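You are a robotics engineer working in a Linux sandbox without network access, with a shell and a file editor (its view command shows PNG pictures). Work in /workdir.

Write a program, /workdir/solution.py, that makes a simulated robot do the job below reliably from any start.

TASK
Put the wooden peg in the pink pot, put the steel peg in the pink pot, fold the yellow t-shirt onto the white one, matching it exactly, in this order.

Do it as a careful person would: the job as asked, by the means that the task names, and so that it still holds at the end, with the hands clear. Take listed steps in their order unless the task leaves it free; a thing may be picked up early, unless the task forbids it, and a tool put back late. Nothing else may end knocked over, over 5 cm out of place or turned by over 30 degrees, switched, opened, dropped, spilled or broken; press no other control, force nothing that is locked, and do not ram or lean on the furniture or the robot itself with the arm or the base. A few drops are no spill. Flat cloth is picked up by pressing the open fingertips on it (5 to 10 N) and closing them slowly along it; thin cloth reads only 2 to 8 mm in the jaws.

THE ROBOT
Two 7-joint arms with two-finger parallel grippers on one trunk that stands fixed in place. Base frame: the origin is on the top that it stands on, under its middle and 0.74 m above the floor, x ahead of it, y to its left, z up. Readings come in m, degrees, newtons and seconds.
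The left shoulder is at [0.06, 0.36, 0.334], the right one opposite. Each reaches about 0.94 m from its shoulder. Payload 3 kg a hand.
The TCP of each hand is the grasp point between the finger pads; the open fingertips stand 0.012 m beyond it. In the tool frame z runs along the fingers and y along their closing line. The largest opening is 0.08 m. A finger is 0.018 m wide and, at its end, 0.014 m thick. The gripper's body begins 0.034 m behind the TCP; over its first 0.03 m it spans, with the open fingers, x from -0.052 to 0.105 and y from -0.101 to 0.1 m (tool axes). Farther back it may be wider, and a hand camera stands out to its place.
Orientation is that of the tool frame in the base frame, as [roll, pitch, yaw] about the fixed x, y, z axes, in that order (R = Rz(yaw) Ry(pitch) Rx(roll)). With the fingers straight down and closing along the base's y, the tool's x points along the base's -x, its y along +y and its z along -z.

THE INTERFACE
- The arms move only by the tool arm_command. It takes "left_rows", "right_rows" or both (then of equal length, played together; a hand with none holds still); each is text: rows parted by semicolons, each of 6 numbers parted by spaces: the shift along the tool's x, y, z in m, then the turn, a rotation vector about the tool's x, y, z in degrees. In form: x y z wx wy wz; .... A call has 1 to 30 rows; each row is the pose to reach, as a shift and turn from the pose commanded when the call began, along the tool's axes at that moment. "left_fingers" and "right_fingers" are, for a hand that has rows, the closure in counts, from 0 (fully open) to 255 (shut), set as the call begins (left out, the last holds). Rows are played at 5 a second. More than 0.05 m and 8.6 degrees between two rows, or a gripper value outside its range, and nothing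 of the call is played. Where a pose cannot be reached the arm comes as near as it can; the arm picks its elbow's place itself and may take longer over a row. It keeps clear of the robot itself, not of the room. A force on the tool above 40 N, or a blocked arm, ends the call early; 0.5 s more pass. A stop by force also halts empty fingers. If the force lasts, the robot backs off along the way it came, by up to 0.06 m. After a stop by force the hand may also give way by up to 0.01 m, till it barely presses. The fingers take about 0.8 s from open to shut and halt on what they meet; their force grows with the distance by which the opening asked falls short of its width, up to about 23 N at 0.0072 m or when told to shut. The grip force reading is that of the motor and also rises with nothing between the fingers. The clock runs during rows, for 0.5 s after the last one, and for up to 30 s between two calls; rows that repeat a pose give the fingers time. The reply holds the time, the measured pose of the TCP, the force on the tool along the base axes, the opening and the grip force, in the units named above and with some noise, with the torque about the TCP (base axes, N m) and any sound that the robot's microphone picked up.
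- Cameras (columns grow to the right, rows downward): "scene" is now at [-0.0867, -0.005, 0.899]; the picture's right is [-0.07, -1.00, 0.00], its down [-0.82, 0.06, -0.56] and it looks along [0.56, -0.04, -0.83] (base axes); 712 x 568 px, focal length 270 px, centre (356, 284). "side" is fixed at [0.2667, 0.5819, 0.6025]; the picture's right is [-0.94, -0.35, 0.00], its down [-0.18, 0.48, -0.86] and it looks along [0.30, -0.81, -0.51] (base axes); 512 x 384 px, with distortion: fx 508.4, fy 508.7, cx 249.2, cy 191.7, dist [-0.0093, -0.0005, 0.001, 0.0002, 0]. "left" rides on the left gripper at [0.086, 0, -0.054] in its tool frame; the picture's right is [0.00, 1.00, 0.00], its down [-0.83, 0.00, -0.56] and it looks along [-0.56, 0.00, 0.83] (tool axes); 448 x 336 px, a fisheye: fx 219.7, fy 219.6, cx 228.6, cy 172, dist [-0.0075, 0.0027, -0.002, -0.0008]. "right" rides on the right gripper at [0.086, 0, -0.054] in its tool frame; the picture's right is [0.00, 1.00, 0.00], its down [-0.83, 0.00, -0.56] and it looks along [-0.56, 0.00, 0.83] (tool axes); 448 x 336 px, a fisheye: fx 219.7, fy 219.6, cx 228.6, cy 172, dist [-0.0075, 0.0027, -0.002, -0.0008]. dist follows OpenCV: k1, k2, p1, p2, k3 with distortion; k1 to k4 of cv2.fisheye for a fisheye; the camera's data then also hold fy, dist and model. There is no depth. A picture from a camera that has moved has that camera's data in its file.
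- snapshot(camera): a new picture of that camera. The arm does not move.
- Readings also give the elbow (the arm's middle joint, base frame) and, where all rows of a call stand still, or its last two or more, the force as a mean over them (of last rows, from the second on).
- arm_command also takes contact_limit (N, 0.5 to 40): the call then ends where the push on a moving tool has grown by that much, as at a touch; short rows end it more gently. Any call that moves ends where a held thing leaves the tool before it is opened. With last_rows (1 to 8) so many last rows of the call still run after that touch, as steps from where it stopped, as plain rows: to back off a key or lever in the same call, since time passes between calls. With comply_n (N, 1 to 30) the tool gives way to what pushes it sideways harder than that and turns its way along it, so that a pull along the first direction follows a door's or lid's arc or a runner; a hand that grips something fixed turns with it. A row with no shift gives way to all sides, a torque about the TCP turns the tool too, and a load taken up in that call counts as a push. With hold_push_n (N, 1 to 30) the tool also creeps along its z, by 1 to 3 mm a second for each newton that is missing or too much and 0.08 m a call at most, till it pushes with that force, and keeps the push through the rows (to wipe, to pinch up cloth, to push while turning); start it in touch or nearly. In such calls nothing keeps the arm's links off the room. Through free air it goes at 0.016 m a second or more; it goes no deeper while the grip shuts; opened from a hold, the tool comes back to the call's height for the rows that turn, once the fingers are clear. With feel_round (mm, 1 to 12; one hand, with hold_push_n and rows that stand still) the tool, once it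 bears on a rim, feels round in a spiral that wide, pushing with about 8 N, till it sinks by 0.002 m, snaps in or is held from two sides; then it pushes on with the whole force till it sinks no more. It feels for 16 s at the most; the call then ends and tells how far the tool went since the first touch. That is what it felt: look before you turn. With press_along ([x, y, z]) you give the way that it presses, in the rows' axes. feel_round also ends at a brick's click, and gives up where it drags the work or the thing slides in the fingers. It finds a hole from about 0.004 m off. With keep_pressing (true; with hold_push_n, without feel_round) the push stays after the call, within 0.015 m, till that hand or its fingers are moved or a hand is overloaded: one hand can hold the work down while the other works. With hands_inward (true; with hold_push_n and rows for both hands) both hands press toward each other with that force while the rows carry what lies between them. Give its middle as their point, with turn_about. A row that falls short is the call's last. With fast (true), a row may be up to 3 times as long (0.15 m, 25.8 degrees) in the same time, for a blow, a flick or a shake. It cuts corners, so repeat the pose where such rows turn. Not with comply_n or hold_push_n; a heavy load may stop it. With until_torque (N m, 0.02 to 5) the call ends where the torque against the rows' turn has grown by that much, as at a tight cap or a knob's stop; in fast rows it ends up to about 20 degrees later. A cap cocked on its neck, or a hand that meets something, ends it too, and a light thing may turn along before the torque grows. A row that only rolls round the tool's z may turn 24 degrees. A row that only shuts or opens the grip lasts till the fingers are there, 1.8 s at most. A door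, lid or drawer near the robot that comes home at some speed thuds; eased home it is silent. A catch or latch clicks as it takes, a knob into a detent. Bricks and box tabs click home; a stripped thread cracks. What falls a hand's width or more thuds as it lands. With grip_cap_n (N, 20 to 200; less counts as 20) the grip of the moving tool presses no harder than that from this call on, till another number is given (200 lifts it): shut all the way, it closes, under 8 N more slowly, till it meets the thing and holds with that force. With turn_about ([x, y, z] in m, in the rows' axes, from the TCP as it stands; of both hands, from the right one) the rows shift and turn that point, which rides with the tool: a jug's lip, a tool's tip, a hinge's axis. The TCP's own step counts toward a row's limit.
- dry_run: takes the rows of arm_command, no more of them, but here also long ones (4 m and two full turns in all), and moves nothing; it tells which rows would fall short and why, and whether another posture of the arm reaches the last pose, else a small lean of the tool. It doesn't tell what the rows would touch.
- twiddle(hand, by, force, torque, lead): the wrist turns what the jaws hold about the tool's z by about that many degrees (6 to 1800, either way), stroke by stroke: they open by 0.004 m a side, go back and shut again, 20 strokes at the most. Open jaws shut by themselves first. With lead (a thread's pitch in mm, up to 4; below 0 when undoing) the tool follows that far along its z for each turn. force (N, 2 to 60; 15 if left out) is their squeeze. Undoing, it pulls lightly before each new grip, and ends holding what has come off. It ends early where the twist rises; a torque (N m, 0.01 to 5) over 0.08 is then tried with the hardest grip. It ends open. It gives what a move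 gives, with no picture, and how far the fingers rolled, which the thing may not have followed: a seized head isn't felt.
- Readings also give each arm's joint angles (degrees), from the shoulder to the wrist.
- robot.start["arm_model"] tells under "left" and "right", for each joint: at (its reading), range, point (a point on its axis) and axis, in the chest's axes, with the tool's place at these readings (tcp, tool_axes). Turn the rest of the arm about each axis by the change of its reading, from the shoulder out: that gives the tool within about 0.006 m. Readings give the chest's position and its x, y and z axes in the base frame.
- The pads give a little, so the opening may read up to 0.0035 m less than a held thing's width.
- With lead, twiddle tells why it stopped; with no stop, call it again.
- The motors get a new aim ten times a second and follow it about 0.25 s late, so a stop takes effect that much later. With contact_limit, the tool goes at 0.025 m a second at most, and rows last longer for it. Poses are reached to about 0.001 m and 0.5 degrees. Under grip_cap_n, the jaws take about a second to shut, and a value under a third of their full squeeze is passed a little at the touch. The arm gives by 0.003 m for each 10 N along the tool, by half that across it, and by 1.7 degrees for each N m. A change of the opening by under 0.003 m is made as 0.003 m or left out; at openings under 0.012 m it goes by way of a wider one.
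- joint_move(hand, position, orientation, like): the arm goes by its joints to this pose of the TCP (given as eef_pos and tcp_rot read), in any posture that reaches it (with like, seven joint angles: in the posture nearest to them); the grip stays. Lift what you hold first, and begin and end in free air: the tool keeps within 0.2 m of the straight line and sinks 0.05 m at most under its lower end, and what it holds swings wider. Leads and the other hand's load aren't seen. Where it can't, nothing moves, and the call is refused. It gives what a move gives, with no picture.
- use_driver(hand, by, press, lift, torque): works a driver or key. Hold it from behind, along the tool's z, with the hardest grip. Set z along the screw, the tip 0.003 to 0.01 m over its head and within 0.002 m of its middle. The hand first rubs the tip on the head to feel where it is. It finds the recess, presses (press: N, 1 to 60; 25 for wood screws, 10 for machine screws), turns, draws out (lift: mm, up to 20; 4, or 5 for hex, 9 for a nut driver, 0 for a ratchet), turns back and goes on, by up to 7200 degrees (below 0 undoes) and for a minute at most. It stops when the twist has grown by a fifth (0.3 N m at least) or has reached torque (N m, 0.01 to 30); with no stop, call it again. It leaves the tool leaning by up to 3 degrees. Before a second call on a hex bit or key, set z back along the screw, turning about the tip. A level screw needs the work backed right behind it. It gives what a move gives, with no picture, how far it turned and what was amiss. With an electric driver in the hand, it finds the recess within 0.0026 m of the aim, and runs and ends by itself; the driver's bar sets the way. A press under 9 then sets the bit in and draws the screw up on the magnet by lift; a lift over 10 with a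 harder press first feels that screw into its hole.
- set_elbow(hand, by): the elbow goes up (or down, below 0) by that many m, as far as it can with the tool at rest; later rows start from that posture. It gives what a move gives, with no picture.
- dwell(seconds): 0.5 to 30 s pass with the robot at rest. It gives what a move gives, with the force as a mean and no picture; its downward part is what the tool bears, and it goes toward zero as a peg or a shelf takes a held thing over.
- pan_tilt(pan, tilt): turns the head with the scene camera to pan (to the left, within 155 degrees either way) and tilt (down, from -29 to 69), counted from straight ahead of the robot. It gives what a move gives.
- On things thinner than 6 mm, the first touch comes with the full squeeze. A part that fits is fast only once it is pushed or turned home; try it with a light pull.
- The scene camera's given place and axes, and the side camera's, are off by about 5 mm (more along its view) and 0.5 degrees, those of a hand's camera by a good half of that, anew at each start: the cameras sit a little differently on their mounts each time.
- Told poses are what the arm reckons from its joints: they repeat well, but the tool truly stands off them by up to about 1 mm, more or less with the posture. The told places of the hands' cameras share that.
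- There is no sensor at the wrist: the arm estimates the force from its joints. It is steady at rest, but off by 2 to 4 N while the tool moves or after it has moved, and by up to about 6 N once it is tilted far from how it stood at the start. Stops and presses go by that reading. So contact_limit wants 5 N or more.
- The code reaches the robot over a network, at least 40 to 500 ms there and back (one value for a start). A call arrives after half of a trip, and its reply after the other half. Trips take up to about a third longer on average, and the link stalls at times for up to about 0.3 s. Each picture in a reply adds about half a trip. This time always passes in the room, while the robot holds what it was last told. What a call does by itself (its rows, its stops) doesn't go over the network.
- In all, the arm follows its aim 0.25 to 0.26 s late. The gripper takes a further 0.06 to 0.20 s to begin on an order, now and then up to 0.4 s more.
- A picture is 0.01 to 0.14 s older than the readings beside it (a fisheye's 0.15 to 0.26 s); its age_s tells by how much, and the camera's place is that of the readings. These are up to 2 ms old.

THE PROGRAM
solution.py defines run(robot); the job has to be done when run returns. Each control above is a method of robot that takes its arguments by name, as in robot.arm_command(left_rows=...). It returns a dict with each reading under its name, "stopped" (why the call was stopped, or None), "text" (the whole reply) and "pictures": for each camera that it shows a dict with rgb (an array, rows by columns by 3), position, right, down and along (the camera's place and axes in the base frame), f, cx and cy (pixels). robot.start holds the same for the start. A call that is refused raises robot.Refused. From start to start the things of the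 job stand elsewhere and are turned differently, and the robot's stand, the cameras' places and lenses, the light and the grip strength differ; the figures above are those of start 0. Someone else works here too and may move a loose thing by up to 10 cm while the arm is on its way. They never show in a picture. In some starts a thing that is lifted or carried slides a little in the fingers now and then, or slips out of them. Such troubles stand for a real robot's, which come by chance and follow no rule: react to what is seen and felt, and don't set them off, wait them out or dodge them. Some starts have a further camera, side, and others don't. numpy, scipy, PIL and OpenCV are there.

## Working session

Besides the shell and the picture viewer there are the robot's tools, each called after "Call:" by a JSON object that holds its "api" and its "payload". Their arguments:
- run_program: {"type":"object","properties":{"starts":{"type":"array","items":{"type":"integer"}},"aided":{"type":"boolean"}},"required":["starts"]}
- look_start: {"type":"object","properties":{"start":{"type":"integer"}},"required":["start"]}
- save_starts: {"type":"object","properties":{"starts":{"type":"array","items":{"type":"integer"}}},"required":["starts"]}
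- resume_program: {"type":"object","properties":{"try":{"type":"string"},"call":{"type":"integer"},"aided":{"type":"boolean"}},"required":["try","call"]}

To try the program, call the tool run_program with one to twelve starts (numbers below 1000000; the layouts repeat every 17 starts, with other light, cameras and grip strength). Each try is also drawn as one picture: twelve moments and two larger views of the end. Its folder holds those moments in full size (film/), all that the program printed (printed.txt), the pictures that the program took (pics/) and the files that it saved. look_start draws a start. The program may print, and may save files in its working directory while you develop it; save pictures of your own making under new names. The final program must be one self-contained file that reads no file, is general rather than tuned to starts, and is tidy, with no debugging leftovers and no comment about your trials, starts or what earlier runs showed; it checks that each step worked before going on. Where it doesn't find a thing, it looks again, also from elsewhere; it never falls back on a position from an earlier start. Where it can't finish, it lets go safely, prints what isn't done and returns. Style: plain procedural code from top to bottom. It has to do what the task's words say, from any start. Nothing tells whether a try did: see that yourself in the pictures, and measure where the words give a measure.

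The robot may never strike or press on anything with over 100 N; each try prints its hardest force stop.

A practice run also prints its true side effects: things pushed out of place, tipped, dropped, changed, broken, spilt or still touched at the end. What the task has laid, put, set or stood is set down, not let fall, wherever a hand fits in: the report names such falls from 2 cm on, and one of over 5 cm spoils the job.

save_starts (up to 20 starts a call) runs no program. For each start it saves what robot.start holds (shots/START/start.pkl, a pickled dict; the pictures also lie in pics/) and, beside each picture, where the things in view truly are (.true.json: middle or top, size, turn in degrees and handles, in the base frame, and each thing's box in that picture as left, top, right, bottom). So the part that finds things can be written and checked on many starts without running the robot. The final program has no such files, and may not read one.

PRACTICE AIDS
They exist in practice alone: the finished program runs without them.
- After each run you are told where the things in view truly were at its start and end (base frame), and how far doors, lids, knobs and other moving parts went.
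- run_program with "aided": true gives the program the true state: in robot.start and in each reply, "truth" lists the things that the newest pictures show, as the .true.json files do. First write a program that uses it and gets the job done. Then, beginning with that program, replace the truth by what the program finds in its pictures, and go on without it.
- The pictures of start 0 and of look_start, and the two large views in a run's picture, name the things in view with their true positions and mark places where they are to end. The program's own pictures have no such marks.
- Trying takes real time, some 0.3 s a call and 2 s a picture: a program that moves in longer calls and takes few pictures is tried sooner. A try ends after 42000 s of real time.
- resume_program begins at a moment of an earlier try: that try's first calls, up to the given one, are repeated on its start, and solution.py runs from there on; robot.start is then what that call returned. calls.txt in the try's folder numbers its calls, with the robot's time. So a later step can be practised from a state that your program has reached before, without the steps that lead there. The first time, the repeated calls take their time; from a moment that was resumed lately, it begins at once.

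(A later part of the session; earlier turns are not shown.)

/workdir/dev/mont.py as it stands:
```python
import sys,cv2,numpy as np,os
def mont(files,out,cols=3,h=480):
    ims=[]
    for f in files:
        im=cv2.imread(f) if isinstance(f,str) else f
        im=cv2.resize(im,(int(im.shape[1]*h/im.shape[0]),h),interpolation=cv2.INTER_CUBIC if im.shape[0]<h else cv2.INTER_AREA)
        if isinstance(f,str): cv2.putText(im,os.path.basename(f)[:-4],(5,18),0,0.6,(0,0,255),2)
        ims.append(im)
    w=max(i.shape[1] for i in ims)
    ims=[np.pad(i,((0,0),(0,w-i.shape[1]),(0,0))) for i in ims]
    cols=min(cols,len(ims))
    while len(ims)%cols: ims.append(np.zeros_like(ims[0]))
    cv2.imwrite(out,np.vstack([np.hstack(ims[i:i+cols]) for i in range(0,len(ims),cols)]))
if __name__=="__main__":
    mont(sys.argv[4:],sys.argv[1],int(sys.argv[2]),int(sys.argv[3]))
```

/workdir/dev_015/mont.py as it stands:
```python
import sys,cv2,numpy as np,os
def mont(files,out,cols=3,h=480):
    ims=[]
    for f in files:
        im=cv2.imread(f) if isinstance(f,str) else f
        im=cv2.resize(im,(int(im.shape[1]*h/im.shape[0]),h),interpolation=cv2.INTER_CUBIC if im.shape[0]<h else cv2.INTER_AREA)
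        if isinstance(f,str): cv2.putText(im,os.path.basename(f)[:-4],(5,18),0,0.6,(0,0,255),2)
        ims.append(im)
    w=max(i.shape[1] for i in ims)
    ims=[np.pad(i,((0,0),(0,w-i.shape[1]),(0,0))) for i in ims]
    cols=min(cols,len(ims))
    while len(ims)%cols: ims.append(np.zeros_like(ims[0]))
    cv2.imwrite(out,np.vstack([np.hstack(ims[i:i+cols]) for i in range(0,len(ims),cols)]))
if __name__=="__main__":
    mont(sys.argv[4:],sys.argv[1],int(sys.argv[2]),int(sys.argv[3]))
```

```bash
cd /workdir && cat dev/z_debug.py dev/build.py dev/exp.py dev/x1.py dev/lg.py dev/sq.py dev/t8.py dev/t11.py dev/fake2.py; ls runs | tail -30
```

```text
import os, time, pickle
T0 = time.time()
try:
    KEY = int(os.getcwd().split("start")[-1])
except ValueError:
    KEY = -1


def P(name, default):
    return VARIANTS.get(KEY, {}).get(name, VARIANTS.get("all", {}).get(name, default))


def brief(x):
    if isinstance(x, dict):
        return "{" + " ".join("%s:%s" % (k, brief(v)) for k, v in x.items() if k not in ("points", "mask")) + "}"
        return "[" + " ".join(brief(v) for v in x) + "]"
    if isinstance(x, (float, np.floating)):
        return "%.0f" % x if abs(x) > 3 else "%.4f" % x if abs(x) < 0.005 and x else "%.3f" % x
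    return str(x)


def say(*a):
    with open("log.txt", "a") as f:
        print(*map(brief, a), file=f)


def tell(tag=""):
    r = S["reply"]
    say("[%s] t=%.1f real=%.0f" % (tag, r["time_s"], time.time() - T0),
        *["| %s %s F%s w%.4f" % (h[0], " ".join("%.3f" % v if i < 3 else "%.0f" % v for i, v in enumerate(measured(h))), r[h + "_wrist_force"], r[h + "_gripper_width"]) for h in HANDS])


def remarks(reply):
    return [x[:170] for x in reply["text"].split("\n") if not x.startswith(("left_", "right_", "time_s", "chest", "head", "truth"))][:1]


def keep(camera, reply):
    S["snap"] = reply
    S["n"] = S.get("n", 0) + 1
    pickle.dump(dict(cam=reply["pictures"][camera], truth=reply.get("truth"), tag=camera, aim=dict(S["aim"]), t=S["reply"]["time_s"]), open("shot%03d_%s.pkl" % (S["n"], camera), "wb"))
    with open("log.txt", "a") as f:
        f.write("#%d" % S["n"])
    return reply


def truth(name):
    for t in S.get("snap", {}).get("truth", None) or []:
        if t["name"].startswith(name):
            return {k: v for k, v in t.items() if k not in ("box", "size", "foot_top_z", "name", "corners")}


def trace(reply):
    with open("joints.txt", "a") as f:
        print("%.1f" % reply["time_s"], *["| %s %s q %s" % (h[0], " ".join("%.3f" % v if i < 3 else "%.0f" % v for i, v in enumerate(measured(h))), " ".join("%.0f" % v for v in reply[h + "_joint angles"])) for h in HANDS], file=f)
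"""build.py 'VARIANTS dict' -> solution.py with logging;  build.py final -> without."""
import sys,re,ast
src="".join(open('/workdir/dev/'+f).read() for f in ('a_base.py','b_see.py','c_plan.py','d_pegs.py','e_shirt.py'))
if sys.argv[1]=='final':
    src="".join(l for l in src.splitlines(True) if not re.match(r'\s*(say|tell)\(',l) and '# DEBUG' not in l)
    src=re.sub(r'\bP\("\w+", ([^()]+)\)',r'\1',src)
    src=src.replace('keep(camera, S["robot"].snapshot(camera=camera))','S["robot"].snapshot(camera=camera)')
else:
    src+=open('/workdir/dev/z_debug.py').read()+"\n\nVARIANTS = "+sys.argv[1]+"\n"
ast.parse(src); open('/workdir/solution.py','w').write(src)
"""exp.py FILE 'VARIANTS': the debug build with an experiment appended."""
import sys,os
os.system("python3 /workdir/dev/build.py '%s'"%sys.argv[2])
open('/workdir/solution.py','a').write(open(sys.argv[1]).read())


def run(robot):
    S.update(robot=robot, reply=robot.start, moving=[], away=None, table=np.ones(GRID.shape[:2], bool))
    S["aim"] = {hand: measured(hand) for hand in HANDS}
    cams = survey()
    S["pot"] = next(filter(None, map(find_pot, cams)), None) or {"middle": np.array([0.5, -0.22])}
    map_room(pile_mask(S["pile"]["middle"], S["pile"]["angle"]))
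    say("in pot?")
    spread(see_shirt(S["shirt"]["middle"]))
    outcome = None
    for k in range(P("rounds", 3) + 1):
        shirt = see_shirt(S["shirt"]["middle"])
        hem = find_hem(shirt)
        frame = body_frame(shirt, hem)
        say("   hem %.3f" % hem["score"], hem["angle"], frame, np.array(flaws(shirt, *frame)) * 1e4, outcome)
        if k < P("rounds", 3):
            outcome = hang_out(hem, True if outcome else None)
            if not outcome:
                return
"""Short form of a run's log: lg.py RUN [from-text] [width]"""
import sys,re
t=open(f'/workdir/runs/{sys.argv[1]}/log.txt').read()
t=t[t.rindex('in pot?'):].split('\n',1)[1] if len(sys.argv)<3 or sys.argv[2]=='-' else t[t.index(sys.argv[2]):]
w=int(sys.argv[3]) if len(sys.argv)>3 else 150
for l in t.split('\n'):
    if l.startswith(('[see]','[pressed]','  File','    ')): continue
    l=re.sub(r' real=\d+','',l); l=re.sub(r'\{centre:.*own_corners.*','',l); l=re.sub(r'F\[\S+ \S+ (\S+)\]',r'F\1',l); l=l.replace('0.','.').replace(' -0 ',' 0 ').replace(' -0 ',' 0 ').replace(' 0 0 F',' F')
    print(l[:w])
"""Top views of the looks of a run: sq.py OUT COLS RUN[:first[:last]] ..."""
import sys,glob,pickle,os; sys.path[:0]=['/workdir','/workdir/dev']
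os.chdir('/workdir')
from solution import *
from mont import mont
ims=[]; N=int(sys.argv[2])
for a in sys.argv[3:]:
    r,lo,hi=(a.split(':')+['',''])[:3]
    for f in sorted(glob.glob(f'runs/{r}/shot*.pkl')):
        n=int(os.path.basename(f)[4:7]); c=pickle.load(open(f,'rb'))['cam']
        if n<int(lo or 3) or n>int(hi or 999) or c.get('model')!='fisheye' or c['position'][2]<0.33: continue
        p=np.array(c['position']); w=min(0.33,p[2]*0.5+0.02); z=0.05 if p[1]>0.4 else 0.005
        g=np.linspace(w,-w,330); P3=np.dstack([*np.meshgrid(p[0]+g,p[1]+g,indexing='ij'),np.full((330,330),z)])
        u,v=cv2.split(project(c,P3).astype(np.float32)); im=cv2.remap(c['rgb'],u,v,cv2.INTER_CUBIC)[...,::-1].copy()
        cv2.putText(im,'%s #%d'%(r.split('start')[1],n),(4,16),0,0.55,(0,0,255),2); ims.append(im)
mont(ims,sys.argv[1],N,min(330,1980//N))
import sys,pickle,glob,json,os; sys.path[:0]=['/workdir','/workdir/dev']
runs=[os.path.abspath(r) for r in sys.argv[1:]]
os.chdir('/tmp')
import solution as M
from solution import *
M.say=print
from mont import mont
ims=[]
for r in runs:
    D=[pickle.load(open(f,'rb')) for f in sorted(glob.glob(f'{r}/shot*.pkl'))[:2]]
    cams=[d['cam'] for d in D]; it=iter(cams*3)
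    M.travel=lambda *a:True; M.snap=lambda h: next(it)
    t0=time.time()
    cams=survey(); S['pot']=[p for p in map(find_pot,cams) if p][0]
    print(r,S['pile'],S['pot'],len(S['tubs']),[[find_peg(c,k) is not None for c in cams] for k in('wooden','steel')],'%.1fs'%(time.time()-t0))
    map_room(pile_mask(S["pile"]["middle"], S["pile"]["angle"]))
    v=top_view(D[0]['cam'],0)[0][...,::-1].astype(np.uint8).copy()
    cv2.drawContours(v,cv2.findContours((S['cloth room']>0).astype(np.uint8),1,1)[0],-1,(0,0,255),1)
    def draw(pts,o,a,col): cv2.polylines(v,[np.stack(cells(placed(pts,o,a))[::-1],-1).astype(np.int32)],True,col,2)
    sym=lambda p:p+[(s,-t) for s,t in p[::-1]]
    o,a=spreading_place(S["shirt"]["middle"]); draw(sym([(0.035,0.12),(0.02,0.23),(-0.08,0.16),(-0.25,0.156)]),o,a,(255,255,0))
    o,a=turning_place(); draw(sym([(0,0.156),(0.2,0.16),(0.3,0.2),(0.33,0.1)]),o,a,(255,0,255))
    o,a=folding_place(); draw(sym([(0,0.156),(0.24,0.156),(0.26,0.21),(0.35,0.23),(0.425,0.05)]),o,a,(0,160,0))
    map_room(); g=stacking_place(S['pile'],1); draw(sym([(-.115,.095),(.115,.095)]),g['middle'],g['angle'],(255,0,0))
    lane = pile_mask(S['pile']["middle"], S['pile']["angle"]) | pile_mask(g["middle"], g["angle"])
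    map_room(morph(hull_mask(GRID[lane]), cv2.MORPH_DILATE, 0.015))
    o,a=resting_place(o+unit(a)*0.205,a); draw(sym([(0,.095),(.22,.095)]),o,a,(0,0,0))
    print('%.1fs'%(time.time()-t0))
    ims.append(np.ascontiguousarray(v[::-1,::-1][50:560,50:780]))
mont(ims,'/workdir/v/m.png',3,440)
"""Replays the pictures of an old cloth run through the whole program on a kinematic fake."""
import sys,pickle,glob,json,os; sys.path[:0]=['/workdir','/workdir/dev']
from top import load
from fake import Fake
old,sv,lay=sys.argv[1:4]
fs=[f for f in sorted(glob.glob(f'/workdir/runs/{old}/pics/*_left.png'))[1:] if load(f)['position'][2]>0.3 and load(f)['along'][2]<-0.93]
import cv2,numpy as np
def cam(f):
    c=json.load(open(f[:-4]+'.json')); c['rgb']=cv2.imread(f)[...,::-1].copy(); return c
L=[cam(f) for f in fs]; L=L[1:-4]+L[:1]+L[-4:]
Sc=[cam(f) for f in sorted(glob.glob(f'/workdir/runs/{old}/pics/*_scene.png'))[1:]]
D=[pickle.load(open(f,'rb'))['cam'] for f in sorted(glob.glob(f'/workdir/runs/{sv}/shot*.pkl'))[:2]]
os.chdir('/tmp')
import solution as M
M.say=lambda *a: print(*map(M.brief,a)); M.tell=lambda *a:None; M.keep=lambda c,r:r
q={'left':D[:1]+L,'right':D[1:],'scene':Sc,'side':[None]*9}
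class F(Fake):
    def snapshot(s,camera): return {'pictures':{camera:q[camera].pop(0) if len(q[camera])>1 else q[camera][0]}}
    def arm_command(s,**a):
        r=Fake.arm_command(s,**a); r.update(stopped=None,text=''); return r
M.choose_peg_hand=lambda cams:M.S.update(pot=[p for p in map(M.find_pot,cams) if p][0]); M.put_peg=lambda *a:0
f=F(int(lay)); M.run(f); print(f.t,len(f.log),f.log[:40])
"""Fake robot with a drawn shirt, to catch slips in the code."""
import sys,os,importlib; sys.path[:0]=['/workdir/dev','/workdir']
from fake import *
import cv2
SH=np.array([(0,.156),(.26,.156),(.26,.2),(.335,.232),(.42,.06),(.435,.05),(.435,-.05),(.42,-.06),(.335,-.232),(.26,-.2),(.26,-.156),(0,-.156)])
def clip(lo,hi,s1=1): return np.c_[np.minimum(SH[:,0],s1),np.clip(SH[:,1],lo,hi)]
def fake_shirt(M,poly,o,a):
    pts=M.placed(poly,np.array(o),a); m=np.zeros(M.GRID.shape[:2],np.uint8)
    cv2.fillPoly(m,[np.array(M.cell_of(pts)).T[:,::-1].astype(np.int32)],1); m=m>0
    return dict(mask=m,points=M.GRID[m],area=m.sum()*4e-6,print=np.zeros((0,2)),cut=False)
if __name__=='__main__':
  for k in (8,25,4,14,2,5):
    import solution as M; importlib.reload(M)
    os.makedirs(f'/tmp/f_start{k}',exist_ok=True); os.chdir(f'/tmp/f_start{k}')
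    R=np.array([(-.11,.09),(.11,.09),(.11,-.09),(-.11,-.09)])
    seq=[(np.array([(0,.12),(.08,0),(0,-.12),(-.08,0)]),(.52,.17),31),(clip(-1,1,.28),(.38,.14),0)]
    if k in(2,5): seq+=[(clip(-1,1,.3),(.47,0.0),90)]
    seq+=[(p,(.25,-.01),28) for p in (SH,clip(-1,.09),clip(-.09,.09),clip(-.09,.09,.22))]+[(R,(.55,.33),0)]*(k==14)+[(R,(.55,.5),5)]*6
    M.find_shirt=lambda *a,**kw: fake_shirt(M,*seq.pop(0))
    F=Fake(k%17); F.truth=[dict(name='folded white',centre=[0.55,0.55,0],yaw=92)]
    F.snapshot=lambda camera: dict(F.r,truth=F.truth)
    M.run(F); print(k,round(F.t),F.log[::3])
011_start122
011_start123
012_start112
012_start117
012_start120
013_start117
014_start112
014_start117
014_start119
014_start120
014_start124
014_start125
015_start127
015_start133
015_start134
015_start136
015_start137
015_start139
016_start1
016_start2
016_start3
016_start4
016_start5
016_start6
017_start1
017_start12
017_start13
017_start2
017_start5
017_start9
```

```bash
cd /workdir && for k in 13 9 2; do echo "=== $k"; python3 dev/lg.py 017_start$k - 200 | head -60; done
```

```text
=== 13
#3see: area .0294 print .0000 
   place [.610 .180] -10 cost .0037
[shut] t=17.6 | l .462 .261 .015 -60 1 0 F8.9 w.0036 | r .565 .087 .016 120 F7.0 w.0040
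[carried] t=23.8 | l .645 .381 .035 -100 F-1.4 w.0034 | r .575 -.022 .036 80 F-1.7 w.0039
#4see: area .0923 print .0000 
   hem .978 -.773 [[.326 .230] -13 .279] [34 254 44] None
   place [.270 -.050] 27 cost .0096
   unwind right [19 8 39 136 -8 38 -26] [62 6 -4 136 .300 39 -31]
   unwind left [33 -25 -34 163 -15 61 -76] [3.000 -22 -.900 164 -.500 59 -88]
[shut] t=46.9 | l .343 .348 .015 -91 F9.7 w.0018 | r .340 .073 .015 89 F8.0 w.0018
[carried] t=5.5 | l .444 .201 .500 -63 F-1.3 w.0018 | r .577 -.057 .500 117 F.5 w.0018
#5[shaken] t=56.4 | l .445 .202 .500 -63 F-1.7 w.0018 | r .576 -.057 .500 117 F-.7 w.0018
[carried] t=58.6 | l .606 .283 .480 -63 0 10 F-2.1 w.0018 | r .737 .025 .480 117 1 -36 F-2.2 w.0018
#6   print pixels 0
   place [.450 -.040] 95 cost .0030
   resync left [-.022 .209 .381 14 -.100 .200] None [right hand out of reach, approached as far as the arm can: row 15 (row 15: the arm would meet the other arm; short by .014 m and 3.0 degrees)]
   resync right [.022 .139 .381 17 .300 .200] None [right hand out of reach, approached as far as the arm can: row 15 (row 15: the arm would meet the other arm; short by .014 m and 3.0 degrees)]
[carried] t=69.6 | l .593 -.026 .024 -175 F.0 w.0018 | r .304 -.054 .026 5 F-.9 w.0018
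#7see: area .0829 print .0000 
   hem .971 98 [[.430 -.047] 91 .271] [22 253 60] aside
   place [.270 -.050] 27 cost .0096
[shut] t=89.9 | l .301 -.051 .015 8 F7.8 w.0025 | r .587 -.012 .016 188 F8.6 w.0024
[carried] t=93.7 | l .445 .202 .500 -63 F-2.3 w.0024 | r .576 -.058 .501 117 F-1.8 w.0024
#8[shaken] t=99.8 | l .444 .202 .499 -63 F-.8 w.0024 | r .576 -.057 .501 117 F-1.6 w.0024
[carried] t=102.7 | l .605 .283 .480 -63 0 10 F-1.7 w.0024 | r .736 .024 .480 117 1 -35 F-3.2 w.0024
#9[carried] t=107.7 | l .203 .080 .025 -63 -8 0 F-.8 w.0024 | r .334 -.181 .028 117 -1 5 F.1 w.0024
   unwind left [79 10 -32 84 -9 104 -45] [79 10 -32 84 -9 104 -45]
#10see: area .1399 print .0000 
   hem .987 27 [[.243 -.063] 28 .438] [1.000 2.080 17] flat
   place [.270 -.050] 27 cost .0096
   resync left [-.011 -.006 .005 .129 .200 .500] stopped in row 1 (left hand): the force on the tool passed its limit at 49 N (the readings are from after the stop); the commanded pose is now the meas
   resync right [-.014 -.008 .005 .029 -.200 .100] stopped in row 1 (left hand): the force on the tool passed its limit at 49 N (the readings are from after the stop); the commanded pose is now the me
[shut] t=125.4 | l .183 .063 .015 -63 F1.0 w.0023 | r .309 -.193 .015 117 F.0 w.0016
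[carried] t=129.0 | l .446 .203 .498 -63 F-.8 w.0023 | r .577 -.057 .500 117 F-1.3 w.0016
#11[shaken] t=135.1 | l .446 .203 .498 -63 F-1.2 w.0023 | r .576 -.057 .499 117 F-1.8 w.0016
[carried] t=137.2 | l .607 .285 .477 -63 0 10 F-1.1 w.0023 | r .737 .024 .480 117 1 -36 F-1.6 w.0016
#12[carried] t=142.3 | l .205 .079 .025 -63 -8 0 F-.4 w.0023 | r .335 -.180 .025 117 0 4 F.0 w.0016
   unwind left [92 12 -49 84 -6 103 -48] [89 11 -44 84 -7 103 -46]
#13see: area .1432 print .0000 
   hem .997 28 [[.258 -.052] 28 .436] [.000 .000 2.520] flat

=== 9
#3see: area .0277 print .0000 
   place [.620 .170] -10 cost .0035
[shut] t=21.2 | l .468 .258 .017 -59 F9.9 w.0043 | r .570 .092 .015 121 F6.7 w.0062
[carried] t=27.5 | l .655 .370 .036 -100 F.8 w.0043 | r .585 -.030 .036 80 F-.6 w.0060
#4see: area .0832 print .0000 
   hem .981 -7 [[.410 .259] -26 .266] [108 251 60] None
   place [.270 -.060] 27 cost .0095
   unwind right [21 15 33 126 -12 42 -21] [49 12 5 127 -1.100 41 -29]
[shut] t=46.5 | l .436 .356 .014 -97 F1.8 w.0024 | r .401 .083 .015 83 F6.8 w.0024
[carried] t=5.0 | l .446 .188 .500 -63 F-.1 w.0024 | r .575 -.063 .500 117 F.2 w.0024
#5[shaken] t=54.6 | l .446 .188 .500 -63 F.8 w.0024 | r .575 -.063 .499 117 F-1.5 w.0024
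[carried] t=56.8 | l .580 .256 .480 -63 0 10 F-.1 w.0024 | r .708 .006 .480 117 1 -25 F-.6 w.0024
#6   print pixels 0
   place [.450 -.040] 95 cost .0030
[carried] t=67.5 | l .591 -.027 .024 -175 F1.1 w.0024 | r .309 -.053 .024 5 F.6 w.0024
   unwind left [135 -42 -64 102 -45 118 -20] [-13 -16 48 106 -6 96 -58]
#7see: area .1161 print .0000 
   hem .994 97 [[.459 -.062] 99 .366] [2.120 96 36] aside
   place [.270 -.060] 27 cost .0095
   resync left [.016 .017 .034 -10 -2.375 -.200] None [left hand out of reach, approached as far as the arm can: row 19 (row 19: the arm would meet the other arm; short by .009 m and 2.0 degrees)]
   resync right [-.006 -.027 .010 -15 -.100 -.100] None [left hand out of reach, approached as far as the arm can: row 19 (row 19: the arm would meet the other arm; short by .009 m and 2.0 degrees)]
   resync left [.031 .033 .065 -21 -4 .000] None [left hand out of reach, approached as far as the arm can: row 1 (row 1: the arm would meet the other arm; short by .011 m and 3.0 degrees)]
   resync right [-.008 -.056 .019 -31 .100 .100] None [left hand out of reach, approached as far as the arm can: row 1 (row 1: the arm would meet the other arm; short by .011 m and 3.0 degrees)]
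   refused right [.594 -.042 .182 187 .000 .000] it found no way there; nothing moved
   unwind left [-17 -2.900 71 132 7 52 35] [53 6 6 136 -.900 38 67]
[shut] t=98.5 | l .320 -.064 .015 7 F7.5 w.0024 | r .589 -.029 .015 187 -1 0 F7.6 w.0026
[carried] t=102.4 | l .446 .188 .500 -63 F-.1 w.0024 | r .574 -.064 .500 117 F-.3 w.0026
#8[shaken] t=107.1 | l .446 .188 .500 -63 F1.1 w.0024 | r .574 -.063 .500 117 F.5 w.0026
[carried] t=11.1 | l .580 .256 .480 -63 0 10 F.8 w.0024 | r .708 .004 .481 117 0 -25 F-.5 w.0026
#9[carried] t=115.3 | l .207 .066 .026 -63 -4 0 F1.3 w.0024 | r .335 -.185 .025 117 -1 6 F.3 w.0026
#10see: area .1404 print .0000 
   hem 1.000 27 [[.254 -.057] 27 .423] [.000 .360 22] flat
   place [.270 -.060] 27 cost .0095
[shut] t=131.5 | l .207 .075 .017 -63 0 1 F1.2 w.0026 | r .334 -.178 .017 117 F-.2 w.0026
   resync left [-.0020 -.0020 .0040 -.000 -.200 .400] None [left joints allow a turn about the tool's z of: [23.0, -16.0]]
   resync right [-.0030 -.000 .0040 .100 -.100 -.400] None [left joints allow a turn about the tool's z of: [23.0, -16.0]]
[carried] t=135.8 | l .444 .186 .504 -63 F.4 w.0026 | r .572 -.063 .504 117 F.1 w.0026
#11[shaken] t=14.3 | l .444 .186 .504 -63 F.8 w.0026 | r .573 -.064 .504 117 F.0 w.0026
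[carried] t=142.4 | l .581 .256 .479 -63 0 10 F.8 w.0026 | r .708 .004 .480 117 1 -26 F-1.0 w.0026
#12[carried] t=146.9 | l .206 .064 .024 -63 -4 0 F.4 w.0026 | r .334 -.186 .025 117 0 6 F1.1 w.0026
   unwind left [88 13 -44 82 -6 104 -47] [88 13 -44 82 -6 104 -47]
#13see: area .1408 print .0000 
   hem 1.000 27 [[.256 -.064] 27 .429] [.000 .000 1.080] flat

=== 2
#3see: area .0278 print .0000 
   place [.610 .180] -10 cost .0038
[shut] t=15.9 | l .466 .256 .016 -60 1 0 F7.6 w.0045 | r .565 .090 .015 121 F6.0 w.0045
[carried] t=22.7 | l .645 .382 .036 -100 F-1.8 w.0042 | r .574 -.021 .035 80 F1.1 w.0043
#4see: area .0817 print .0000 
   hem .985 -9 [[.395 .232] -14 .251] [24 255 80] None
   place [.270 -.040] 24 cost .0103
   unwind left [34 -21 -38 162 -22 36 -83] [1.400 -17 -1.100 163 -.600 34 -98]
[shut] t=4.8 | l .430 .350 .014 -99 F1.0 w.0021 | r .388 .083 .015 81 F7.6 w.0027
[carried] t=44.8 | l .459 .199 .500 -66 F-1.6 w.0019 | r .574 -.059 .500 114 F.4 w.0025
#5[shaken] t=48.3 | l .460 .199 .499 -66 F-1.2 w.0019 | r .573 -.059 .500 114 F.8 w.0025
[carried] t=5.9 | l .596 .260 .480 -66 0 10 F-.5 w.0019 | r .710 .002 .480 114 1 -26 F.6 w.0025
#6   print pixels 0
   place [.450 -.040] 95 cost .0030
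[carried] t=61.2 | l .590 -.028 .025 -175 F-.1 w.0021 | r .308 -.053 .024 5 F1.5 w.0024
   unwind left [135 -43 -63 102 -45 118 -19] [-13 -16 48 106 -6 96 -58]
#7see: area .1120 print .0000 
   hem .989 99 [[.443 -.064] 95 .352] [14 131 43] aside
   place [.270 -.040] 24 cost .0103
   unwind left [-1.500 14 61 135 -19 40 83] [55 7 5 135 -1.000 39 70]
[shut] t=87.1 | l .314 -.069 .014 9 F3.8 w.0025 | r .582 -.025 .015 189 F9.2 w.0025
[carried] t=9.7 | l .459 .199 .500 -66 F-1.1 w.0025 | r .573 -.059 .501 114 F-.8 w.0025
#8[shaken] t=94.2 | l .459 .198 .499 -66 F.5 w.0025 | r .574 -.059 .500 114 F-1.5 w.0025
[carried] t=96.9 | l .596 .259 .480 -66 0 10 F-.7 w.0025 | r .711 .002 .480 114 1 -26 F.7 w.0025
#9[carried] t=101.5 | l .213 .088 .025 -66 -9 -1 F-1.2 w.0025 | r .327 -.169 .026 114 -1 4 F1.0 w.0025
#10see: area .1358 print .0000 
   hem .995 25 [[.254 -.050] 25 .422] [.000 .200 .440] flat
   place [.270 -.040] 24 cost .0103
[shut] t=115.5 | l .210 .082 .016 -65 F.5 w.0024 | r .328 -.169 .015 115 F8.1 w.0027
[carried] t=118.9 | l .460 .199 .500 -66 F-.4 w.0024 | r .574 -.059 .500 114 F-.8 w.0027
#11[shaken] t=122.4 | l .460 .198 .500 -66 F-.7 w.0024 | r .574 -.060 .500 114 F-1.2 w.0029
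[carried] t=125.0 | l .597 .259 .480 -66 0 10 F-1.0 w.0024 | r .711 .002 .480 114 1 -26 F.9 w.0027
#12[carried] t=129.7 | l .213 .089 .025 -66 -9 -1 F-1.4 w.0024 | r .327 -.169 .026 114 -1 4 F.2 w.0027
#13see: area .1384 print .0000 
   hem .997 24 [[.253 -.043] 24 .424] [.000 .000 1.360] flat
```

```bash
cd /workdir && python3 dev/sq.py v/m.png 6 017_start1 017_start2 017_start5 017_start9 017_start12 017_start13
```

```text
(no output)
```

View /workdir/v/m.png

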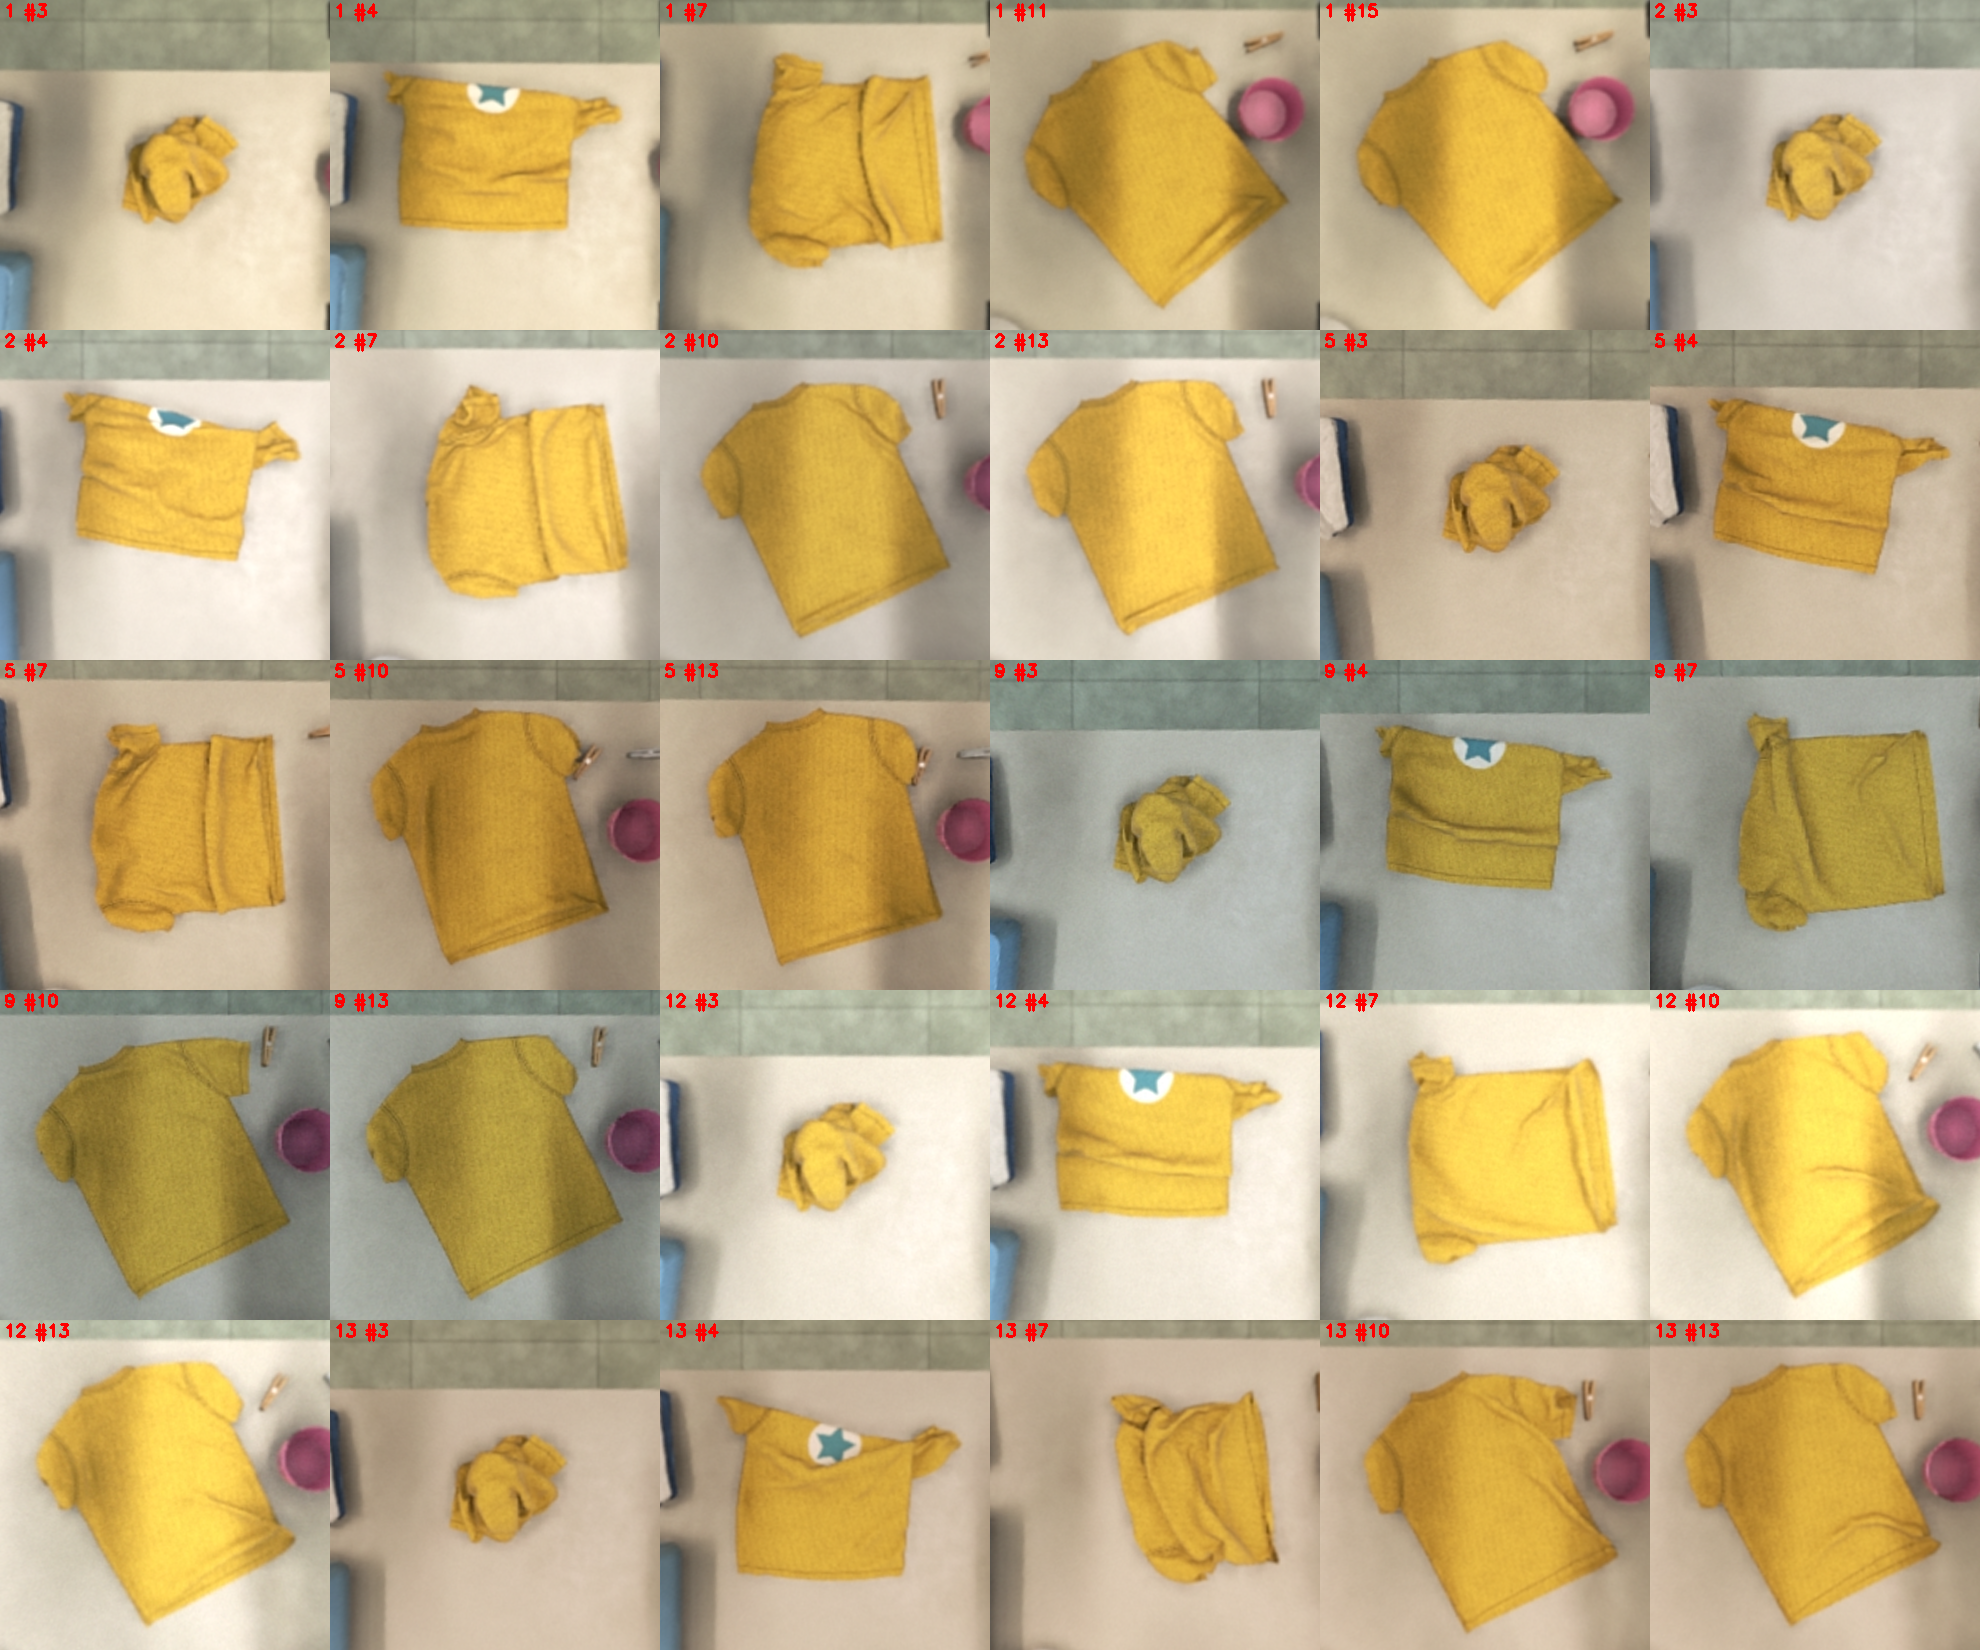

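```bash
cd /workdir && python3 dev/lg.py 015_start134 survey 190 | head -90
```

```text
survey left {middle:[.631 .340] angle:-42} {middle:[.082 -.099] covered:.000} 1 {centre:[.083 -.096 .025] yaw:38 tilt:0}
#4#5   hover wooden {middle:[.218 -.176] angle:36 score:.069} {middle:[.220 -.170] angle:36 score:.055} {centre:[.219 -.171 .008] yaw:38 tilt:0}
[peg shut] t=26.6 | l .218 -.176 .019 -144 F2.2 w.0000 | r .441 -.537 .300 0 F-.6 w.0800
#6   in pot? wooden False {middle:[.082 -.099] covered:.000} .000 {centre:[.129 -.178 .008] yaw:37 tilt:0}
#7#8#9   hover wooden {middle:[.128 -.182] angle:36 score:.064} {middle:[.130 -.176] angle:36 score:.053} {centre:[.129 -.178 .008] yaw:37 tilt:0}
   resync left [-.000 .000 .0010 .000 .011 -.013] stopped in row 1 (left hand): the force on the tool passed its limit at 40 N (the readings are from after the stop); the commanded pose is n
[peg shut] t=47.8 | l .128 -.182 .019 -144 3 2 F1.2 w.0500 | r .441 -.537 .300 0 F-1.3 w.0800
#10   in pot? wooden False {middle:[.077 -.081] covered:.000} .000 {centre:[.129 -.178 .008] yaw:37 tilt:0}
#11#12   hover wooden {middle:[.128 -.182] angle:36 score:.067} {middle:[.130 -.176] angle:36 score:.054} {centre:[.129 -.178 .008] yaw:37 tilt:0}
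[peg shut] t=71.6 | l .128 -.182 .019 -144 3 2 F4.3 w.0158 | r .441 -.537 .300 0 F-1.7 w.0800
#13   over {middle:[.077 -.081] covered:.000} {middle:[.083 -.088] covered:.0013} {centre:[.079 -.088 .025] yaw:39 tilt:0} {centre:[.080 -.083 .075] yaw:-38 tilt:3} {centre:[.151 -.259 .008]
[peg down] t=81.7 | l .077 -.082 .024 -219 F1.4 w.0158 | r .441 -.537 .300 0 F-1.6 w.0800
#14   in pot? wooden True {middle:[.076 -.090] covered:.0010} .000 {centre:[.079 -.083 .012] yaw:-38 tilt:0}
#15#16   hover steel {middle:[.152 -.262] angle:42 score:.034} {middle:[.164 -.252] angle:48 score:.040} {centre:[.151 -.259 .008] yaw:45 tilt:0}
[peg shut] t=11.1 | l .152 -.262 .017 -138 25 2 F.7 w.0159 | r .441 -.537 .300 0 F-.4 w.0800
#17   over {middle:[.076 -.090] covered:.0010} {middle:[.083 -.089] covered:.0014} {centre:[.079 -.088 .025] yaw:39 tilt:0} {centre:[.079 -.083 .012] yaw:-38 tilt:0} {centre:[.082 -.093 .091
   resync left [.000 -.000 .013 .200 .200 -.200] stopped in row 2 (left hand): the force on the tool changed by as much as was asked; the commanded pose now lies on the row's line, as far al
[peg down] t=12.8 | l .077 -.090 .051 -219 F5.9 w.0159 | r .441 -.537 .300 0 F-.6 w.0800
#18   in pot? steel True {middle:[.075 -.090] covered:.0020} .0010 {centre:[.072 -.100 .012] yaw:-31 tilt:90}
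#19see: area .0283 print .0000 
   hem score .689 length .122 [.378 .115] 185 None
   place [.470 .030] -40 cost .0093
   resync left [.0030 -.0030 .0040 -.419 .100 -.200] stopped in row 1 (left hand): the force on the tool passed its limit at 59 N (the readings are from after the stop); the commanded pose i
   resync right [.0020 .0010 .005 -.419 .500 -.800] stopped in row 1 (left hand): the force on the tool passed its limit at 59 N (the readings are from after the stop); the commanded pose is
[shut] t=143.7 | l .373 .196 .016 -105 F5.8 w.0040 | r .322 .009 .017 75 0 -1 F3.0 w.0043
[carried] t=15.2 | l .601 .187 .033 -130 F.0 w.0039 | r .338 -.127 .035 50 F1.1 w.0041
#20see: area .0784 print .0000 
   hem score .967 length .247 [.295 .148] -37 spread
   place [.240 -.040] 54 cost .0531
[shut] t=165.3 | l .411 .247 .015 -134 F4.9 w.0019 | r .223 .052 .016 47 F8.3 w.0021
[carried] t=171.2 | l .373 .384 .478 -36 -11 1 F-.8 w.0017 | r .602 .219 .477 144 -4 -39 F2.0 w.0020
#21   print pixels 191
[carried] t=175.4 | l .125 .044 .024 -36 -4 4 F1.3 w.0017 | r .352 -.123 .025 144 0 1 F-1.0 w.0020
#22see: area .1344 print .0000 
   hem score .996 length .424 [.229 -.044] 55 flat
   side 1 [.024 .156] [.359 .173]
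   resync left [-.0020 .000 .005 .063 -.000 .400] stopped in row 4 (left hand): the force on the tool passed its limit at 49 N (the readings are from after the stop); the commanded pose is n
   resync right [-.0030 .0020 .0030 .063 .200 -.300] stopped in row 4 (left hand): the force on the tool passed its limit at 49 N (the readings are from after the stop); the commanded pose i
[shut] t=191.9 | l .128 .053 .016 -124 F3.9 w.0021 | r .303 .342 .015 236 F.4 w.0019
[carried] t=194.7 | l .214 -.005 .022 -125 F2.9 w.0021 | r .408 .269 .023 236 F2.6 w.0019
#23see: area .1124 print .0000 
   side 1 [.017 .098] [.359 .104]
   side -1 [.008 .150] [.359 .182]
   resync left [.005 -.005 .0020 .063 -.000 -.200] stopped in row 3 (right hand): the force on the tool passed its limit at 51 N (the readings are from after the stop); the commanded pose is
   resync right [.006 -.0020 .0040 .063 .200 .500] stopped in row 3 (right hand): the force on the tool passed its limit at 51 N (the readings are from after the stop); the commanded pose is
[shut] t=22.1 | l .573 .153 .015 -124 F3.2 w.0024 | r .349 -.116 .015 56 0 1 F2.1 w.0026
[carried] t=223.4 | l .449 .242 .024 -124 F2.0 w.0024 | r .264 -.058 .024 55 F1.9 w.0026
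#24see: area .0777 print .0000 
   side -1 [.008 .087] [.359 .085]
   resync left [.068 .015 .103 -20 -8 .000] None [left hand out of reach, approached as far as the arm can: row 8 (row 8: the arm would meet the other arm; short by .011 m and 2.0 degrees)]
   resync right [.085 -.055 .055 -30 -.200 -.100] None [left hand out of reach, approached as far as the arm can: row 8 (row 8: the arm would meet the other arm; short by .011 m and 2.0 degr
   resync right [.006 -.0030 .005 -2.137 .200 .000] None [right hand out of reach, approached as far as the arm can: row 4 (row 4: the arm would meet the other arm; short by .008 m and 2.0 d
   resync left [.068 .015 .103 -20 -8 .000] None [left hand out of reach, approached as far as the arm can: row 1 (row 1: the arm would meet the other arm; short by .042 m and 7.0 degrees)]
   resync left [.068 .015 .103 -20 -8 .000] None [left hand out of reach, approached as far as the arm can: row 1 (row 1: the arm would meet the other arm; short by .042 m and 7.0 degrees)]
#25see: area .0739 print .0000 
   packet [.345 .133] 56 [.413 .180] fill .993 False
   resync left [-.000 -.0010 .075 .063 .200 .000] None [left hand out of reach, approached as far as the arm can: row 2 (row 2: the arm would meet the other arm; short by .025 m and .0 degre
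   resync right [-.0010 -.000 .050 -.037 -.200 .100] None [left hand out of reach, approached as far as the arm can: row 2 (row 2: the arm would meet the other arm; short by .025 m and .0 de
[shut] t=25.9 | l .186 .015 .087 -34 F.4 w.0000 | r .294 -.068 .062 146 F-.3 w.0000
[shut] t=259.2 | l .193 .024 .017 -35 F6.8 w.0046 | r .301 -.058 .017 146 0 -1 F7.5 w.0040
   resync left [-.100 -.150 .113 -.237 -5 4] stopped in row 8 (left hand): the arm was blocked (arm near the other arm); the commanded pose is now the measured one [left joints allow a turn 
   resync right [-.102 -.153 .117 .063 .300 .200] stopped in row 8 (left hand): the arm was blocked (arm near the other arm); the commanded pose is now the measured one [left joints allow a 
[carried] t=262.5 | l .274 .150 .145 -35 -11 1 F.7 w.0046 | r .385 .069 .149 146 F-.5 w.0039
   resync left [.000 -.0010 .019 -.000 .187 -.277] None [left hand out of reach, approached as far as the arm can: row 4 (row 4: the arm would meet the other arm; short by .019 m and .0 degr
   resync left [-.000 .0010 -.028 .000 .088 .125] None [left hand out of reach, approached as far as the arm can: row 8 (row 8: the arm would meet the other arm; short by .028 m and .0 degre
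   resync right [-.0010 -.0010 -.017 -.100 -.000 .000] None [right hand out of reach, approached as far as the arm can: row 8 (row 8: the arm would meet the other arm; short by .017 m and .0
#26see: area .0487 print .0000 
   packet [.382 .191] 56 [.270 .181] fill .996 False
#27see: area .0503 print .0000 
   hem score .932 length .180 [.452 .145] 147 None
   place [.510 .060] -45 cost .0091
[shut] t=287.3 | l .501 .256 .017 -155 F8.6 w.0041 | r .257 .145 .019 25 F11.1 w.0046
   resync left [-.200 .198 .372 -.200 -.300 .100] stopped in row 11 (left hand): the held thing left the tool; the commanded pose is now the measured one [left joints allow a turn about the 
   resync right [-.201 .200 .371 -.200 -.100 -.200] stopped in row 11 (left hand): the held thing left the tool; the commanded pose is now the measured one [left joints allow a turn about th
[carried] t=29.1 | l .454 .403 .407 -135 F.3 w.0000 | r .165 .116 .406 45 F-2.3 w.0043
#28see: area .0229 print .0000 
   hem score .585 length .160 [.244 .140] -156 False
   place [.420 .050] -50 cost .0203
   resync left [.076 .021 .142 74 -9 .000] None [right hand out of reach, approached as far as the arm can: row 12 (row 12: the arm would meet the other arm; short by .028 m and 5.0 degrees)
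   resync right [.230 -.233 .066 60 -.100 -.200] None [right hand out of reach, approached as far as the arm can: row 12 (row 12: the arm would meet the other arm; short by .028 m and 5.0 de
   resync left [.069 .018 .128 67 -8 .100] None [right hand out of reach, approached as far as the arm can: row 2 (row 2: the arm would meet the other arm; short by .006 m and 1.0 degrees)]
   resync right [.215 -.206 .060 54 -.000 .100] None [right hand out of reach, approached as far as the arm can: row 2 (row 2: the arm would meet the other arm; short by .006 m and 1.0 degre
   resync right [.216 -.207 .060 54 -.100 .100] None [right hand out of reach, approached as far as the arm can: row 1 (row 1: the arm would meet the other arm; short by .036 m and 7.0 degre
   resync left [-.005 .006 -.0030 5 -5 -.300] None [right hand out of reach, approached as far as the arm can: row 2 (row 2: the arm would meet the other arm; short by .018 m and 3.0 degrees
   resync right [.194 -.166 .050 45 -3 1.300] None [right hand out of reach, approached as far as the arm can: row 2 (row 2: the arm would meet the other arm; short by .018 m and 3.0 degrees
   resync left [.005 -.006 .0030 -5 4 .000] None [right joints allow a turn about the tool's z of: [6.0, -30.0]]
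   resync right [-.018 .009 .021 -1.100 4 -1.000] None [right joints allow a turn about the tool's z of: [6.0, -30.0]]
#29see: area .0232 print .0000 
   hem score .580 length .167 [.176 .058] 86 False
   place [.420 .040] -50 cost .0199
```

```bash
cd /workdir && python3 dev/build.py '{}' && python3 dev/t8.py runs/015_start134 runs/015_start136 runs/015_start137 runs/015_start139 runs/015_start127 runs/015_start133
```

```text
/workdir/runs/015_start134 {'middle': array([0.63068641, 0.33998357]), 'angle': np.float64(-42.0)} {'middle': array([ 0.08101431, -0.09737255]), 'covered': np.float64(0.00041999999999999996)} 1 [[True, True], [True, True]] 4.9s
   place [0.46 0.04] -45 cost 0.0095
   place [ 0.39 -0.01] 110 cost 0.0050
   place [ 0.24 -0.04] 54 cost 0.0521
   stack (np.float64(0.0037588944376411664), (np.float64(0.5771559661014891), np.float64(0.28053197964791443)), np.float64(-42.0))
   place [0.31 0.03] 54.0 cost 0.0012
6.7s
/workdir/runs/015_start136 {'middle': array([0.55945084, 0.44040414]), 'angle': np.float64(-3.0)} {'middle': array([ 0.45276743, -0.30876744]), 'covered': np.float64(0.0)} 1 [[True, True], [True, True]] 6.1s
   place [0.64 0.05] 0 cost 0.0038
   place [ 0.45 -0.04] 95 cost 0.0030
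   place [ 0.28 -0.04] 27 cost 0.0098
   stack (np.float64(0.007354141802176766), (np.float64(0.5489836491466308), np.float64(0.2406782321266707)), np.float64(-3.0))
   place [ 0.4  -0.04] 12.0 cost 0.0019
8.0s
/workdir/runs/015_start137 {'middle': array([0.541218  , 0.55211761]), 'angle': np.float64(-4.0)} {'middle': array([ 0.51036865, -0.15177393]), 'covered': np.float64(0.0)} 1 [[True, True], [True, True]] 5.4s
   place [0.63 0.21] -5 cost 0.0035
   place [ 0.45 -0.03] 95 cost 0.0030
   place [ 0.26 -0.07] 39 cost 0.0074
   stack (np.float64(0.007841290295397221), (np.float64(0.5129953197682061), np.float64(0.28359670285950944)), np.float64(-6.0))
   place [ 0.31 -0.06] 39.0 cost 0.0015
7.4s
/workdir/runs/015_start139 {'middle': array([0.53881604, 0.53457089]), 'angle': np.float64(-3.0)} {'middle': array([ 0.46828005, -0.22172005]), 'covered': np.float64(0.0)} 1 [[True, True], [True, True]] 5.3s
   place [0.62 0.16] -10 cost 0.0036
   place [ 0.45 -0.04] 95 cost 0.0030
   place [ 0.28 -0.04] 18 cost 0.0102
   stack (np.float64(0.007575843464667125), (np.float64(0.516155542767885), np.float64(0.2755602707079363)), np.float64(-5.0))
   place [0.44 0.02] 8.0 cost 0.0009
7.2s
/workdir/runs/015_start127 {'middle': array([0.54589579, 0.53460159]), 'angle': np.float64(5.0)} {'middle': array([ 0.47798496, -0.25301323]), 'covered': np.float64(0.0)} 1 [[True, True], [True, True]] 5.4s
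   place [0.64 0.17] -5 cost 0.0034
   place [ 0.45 -0.04] 95 cost 0.0030
   place [ 0.29 -0.05] 18 cost 0.0093
   stack (np.float64(0.008517962912527963), (np.float64(0.5513060403027848), np.float64(0.2246488093261358)), np.float64(1.0))
   place [ 0.41 -0.02] 3.0 cost 0.0012
7.4s
/workdir/runs/015_start133 {'middle': array([0.54768346, 0.49099658]), 'angle': np.float64(7.0)} {'middle': array([ 0.52366337, -0.23390038]), 'covered': np.float64(0.0)} 1 [[True, True], [True, True]] 5.3s
   place [0.62 0.16] -10 cost 0.0038
   place [ 0.45 -0.04] 95 cost 0.0030
   place [ 0.28 -0.07] 33 cost 0.0068
   stack (np.float64(0.007935504699150919), (np.float64(0.5628608906081889), np.float64(0.20139401612673113)), np.float64(3.0))
   place [ 0.28 -0.09] 38.0 cost 0.0023
7.3s
```

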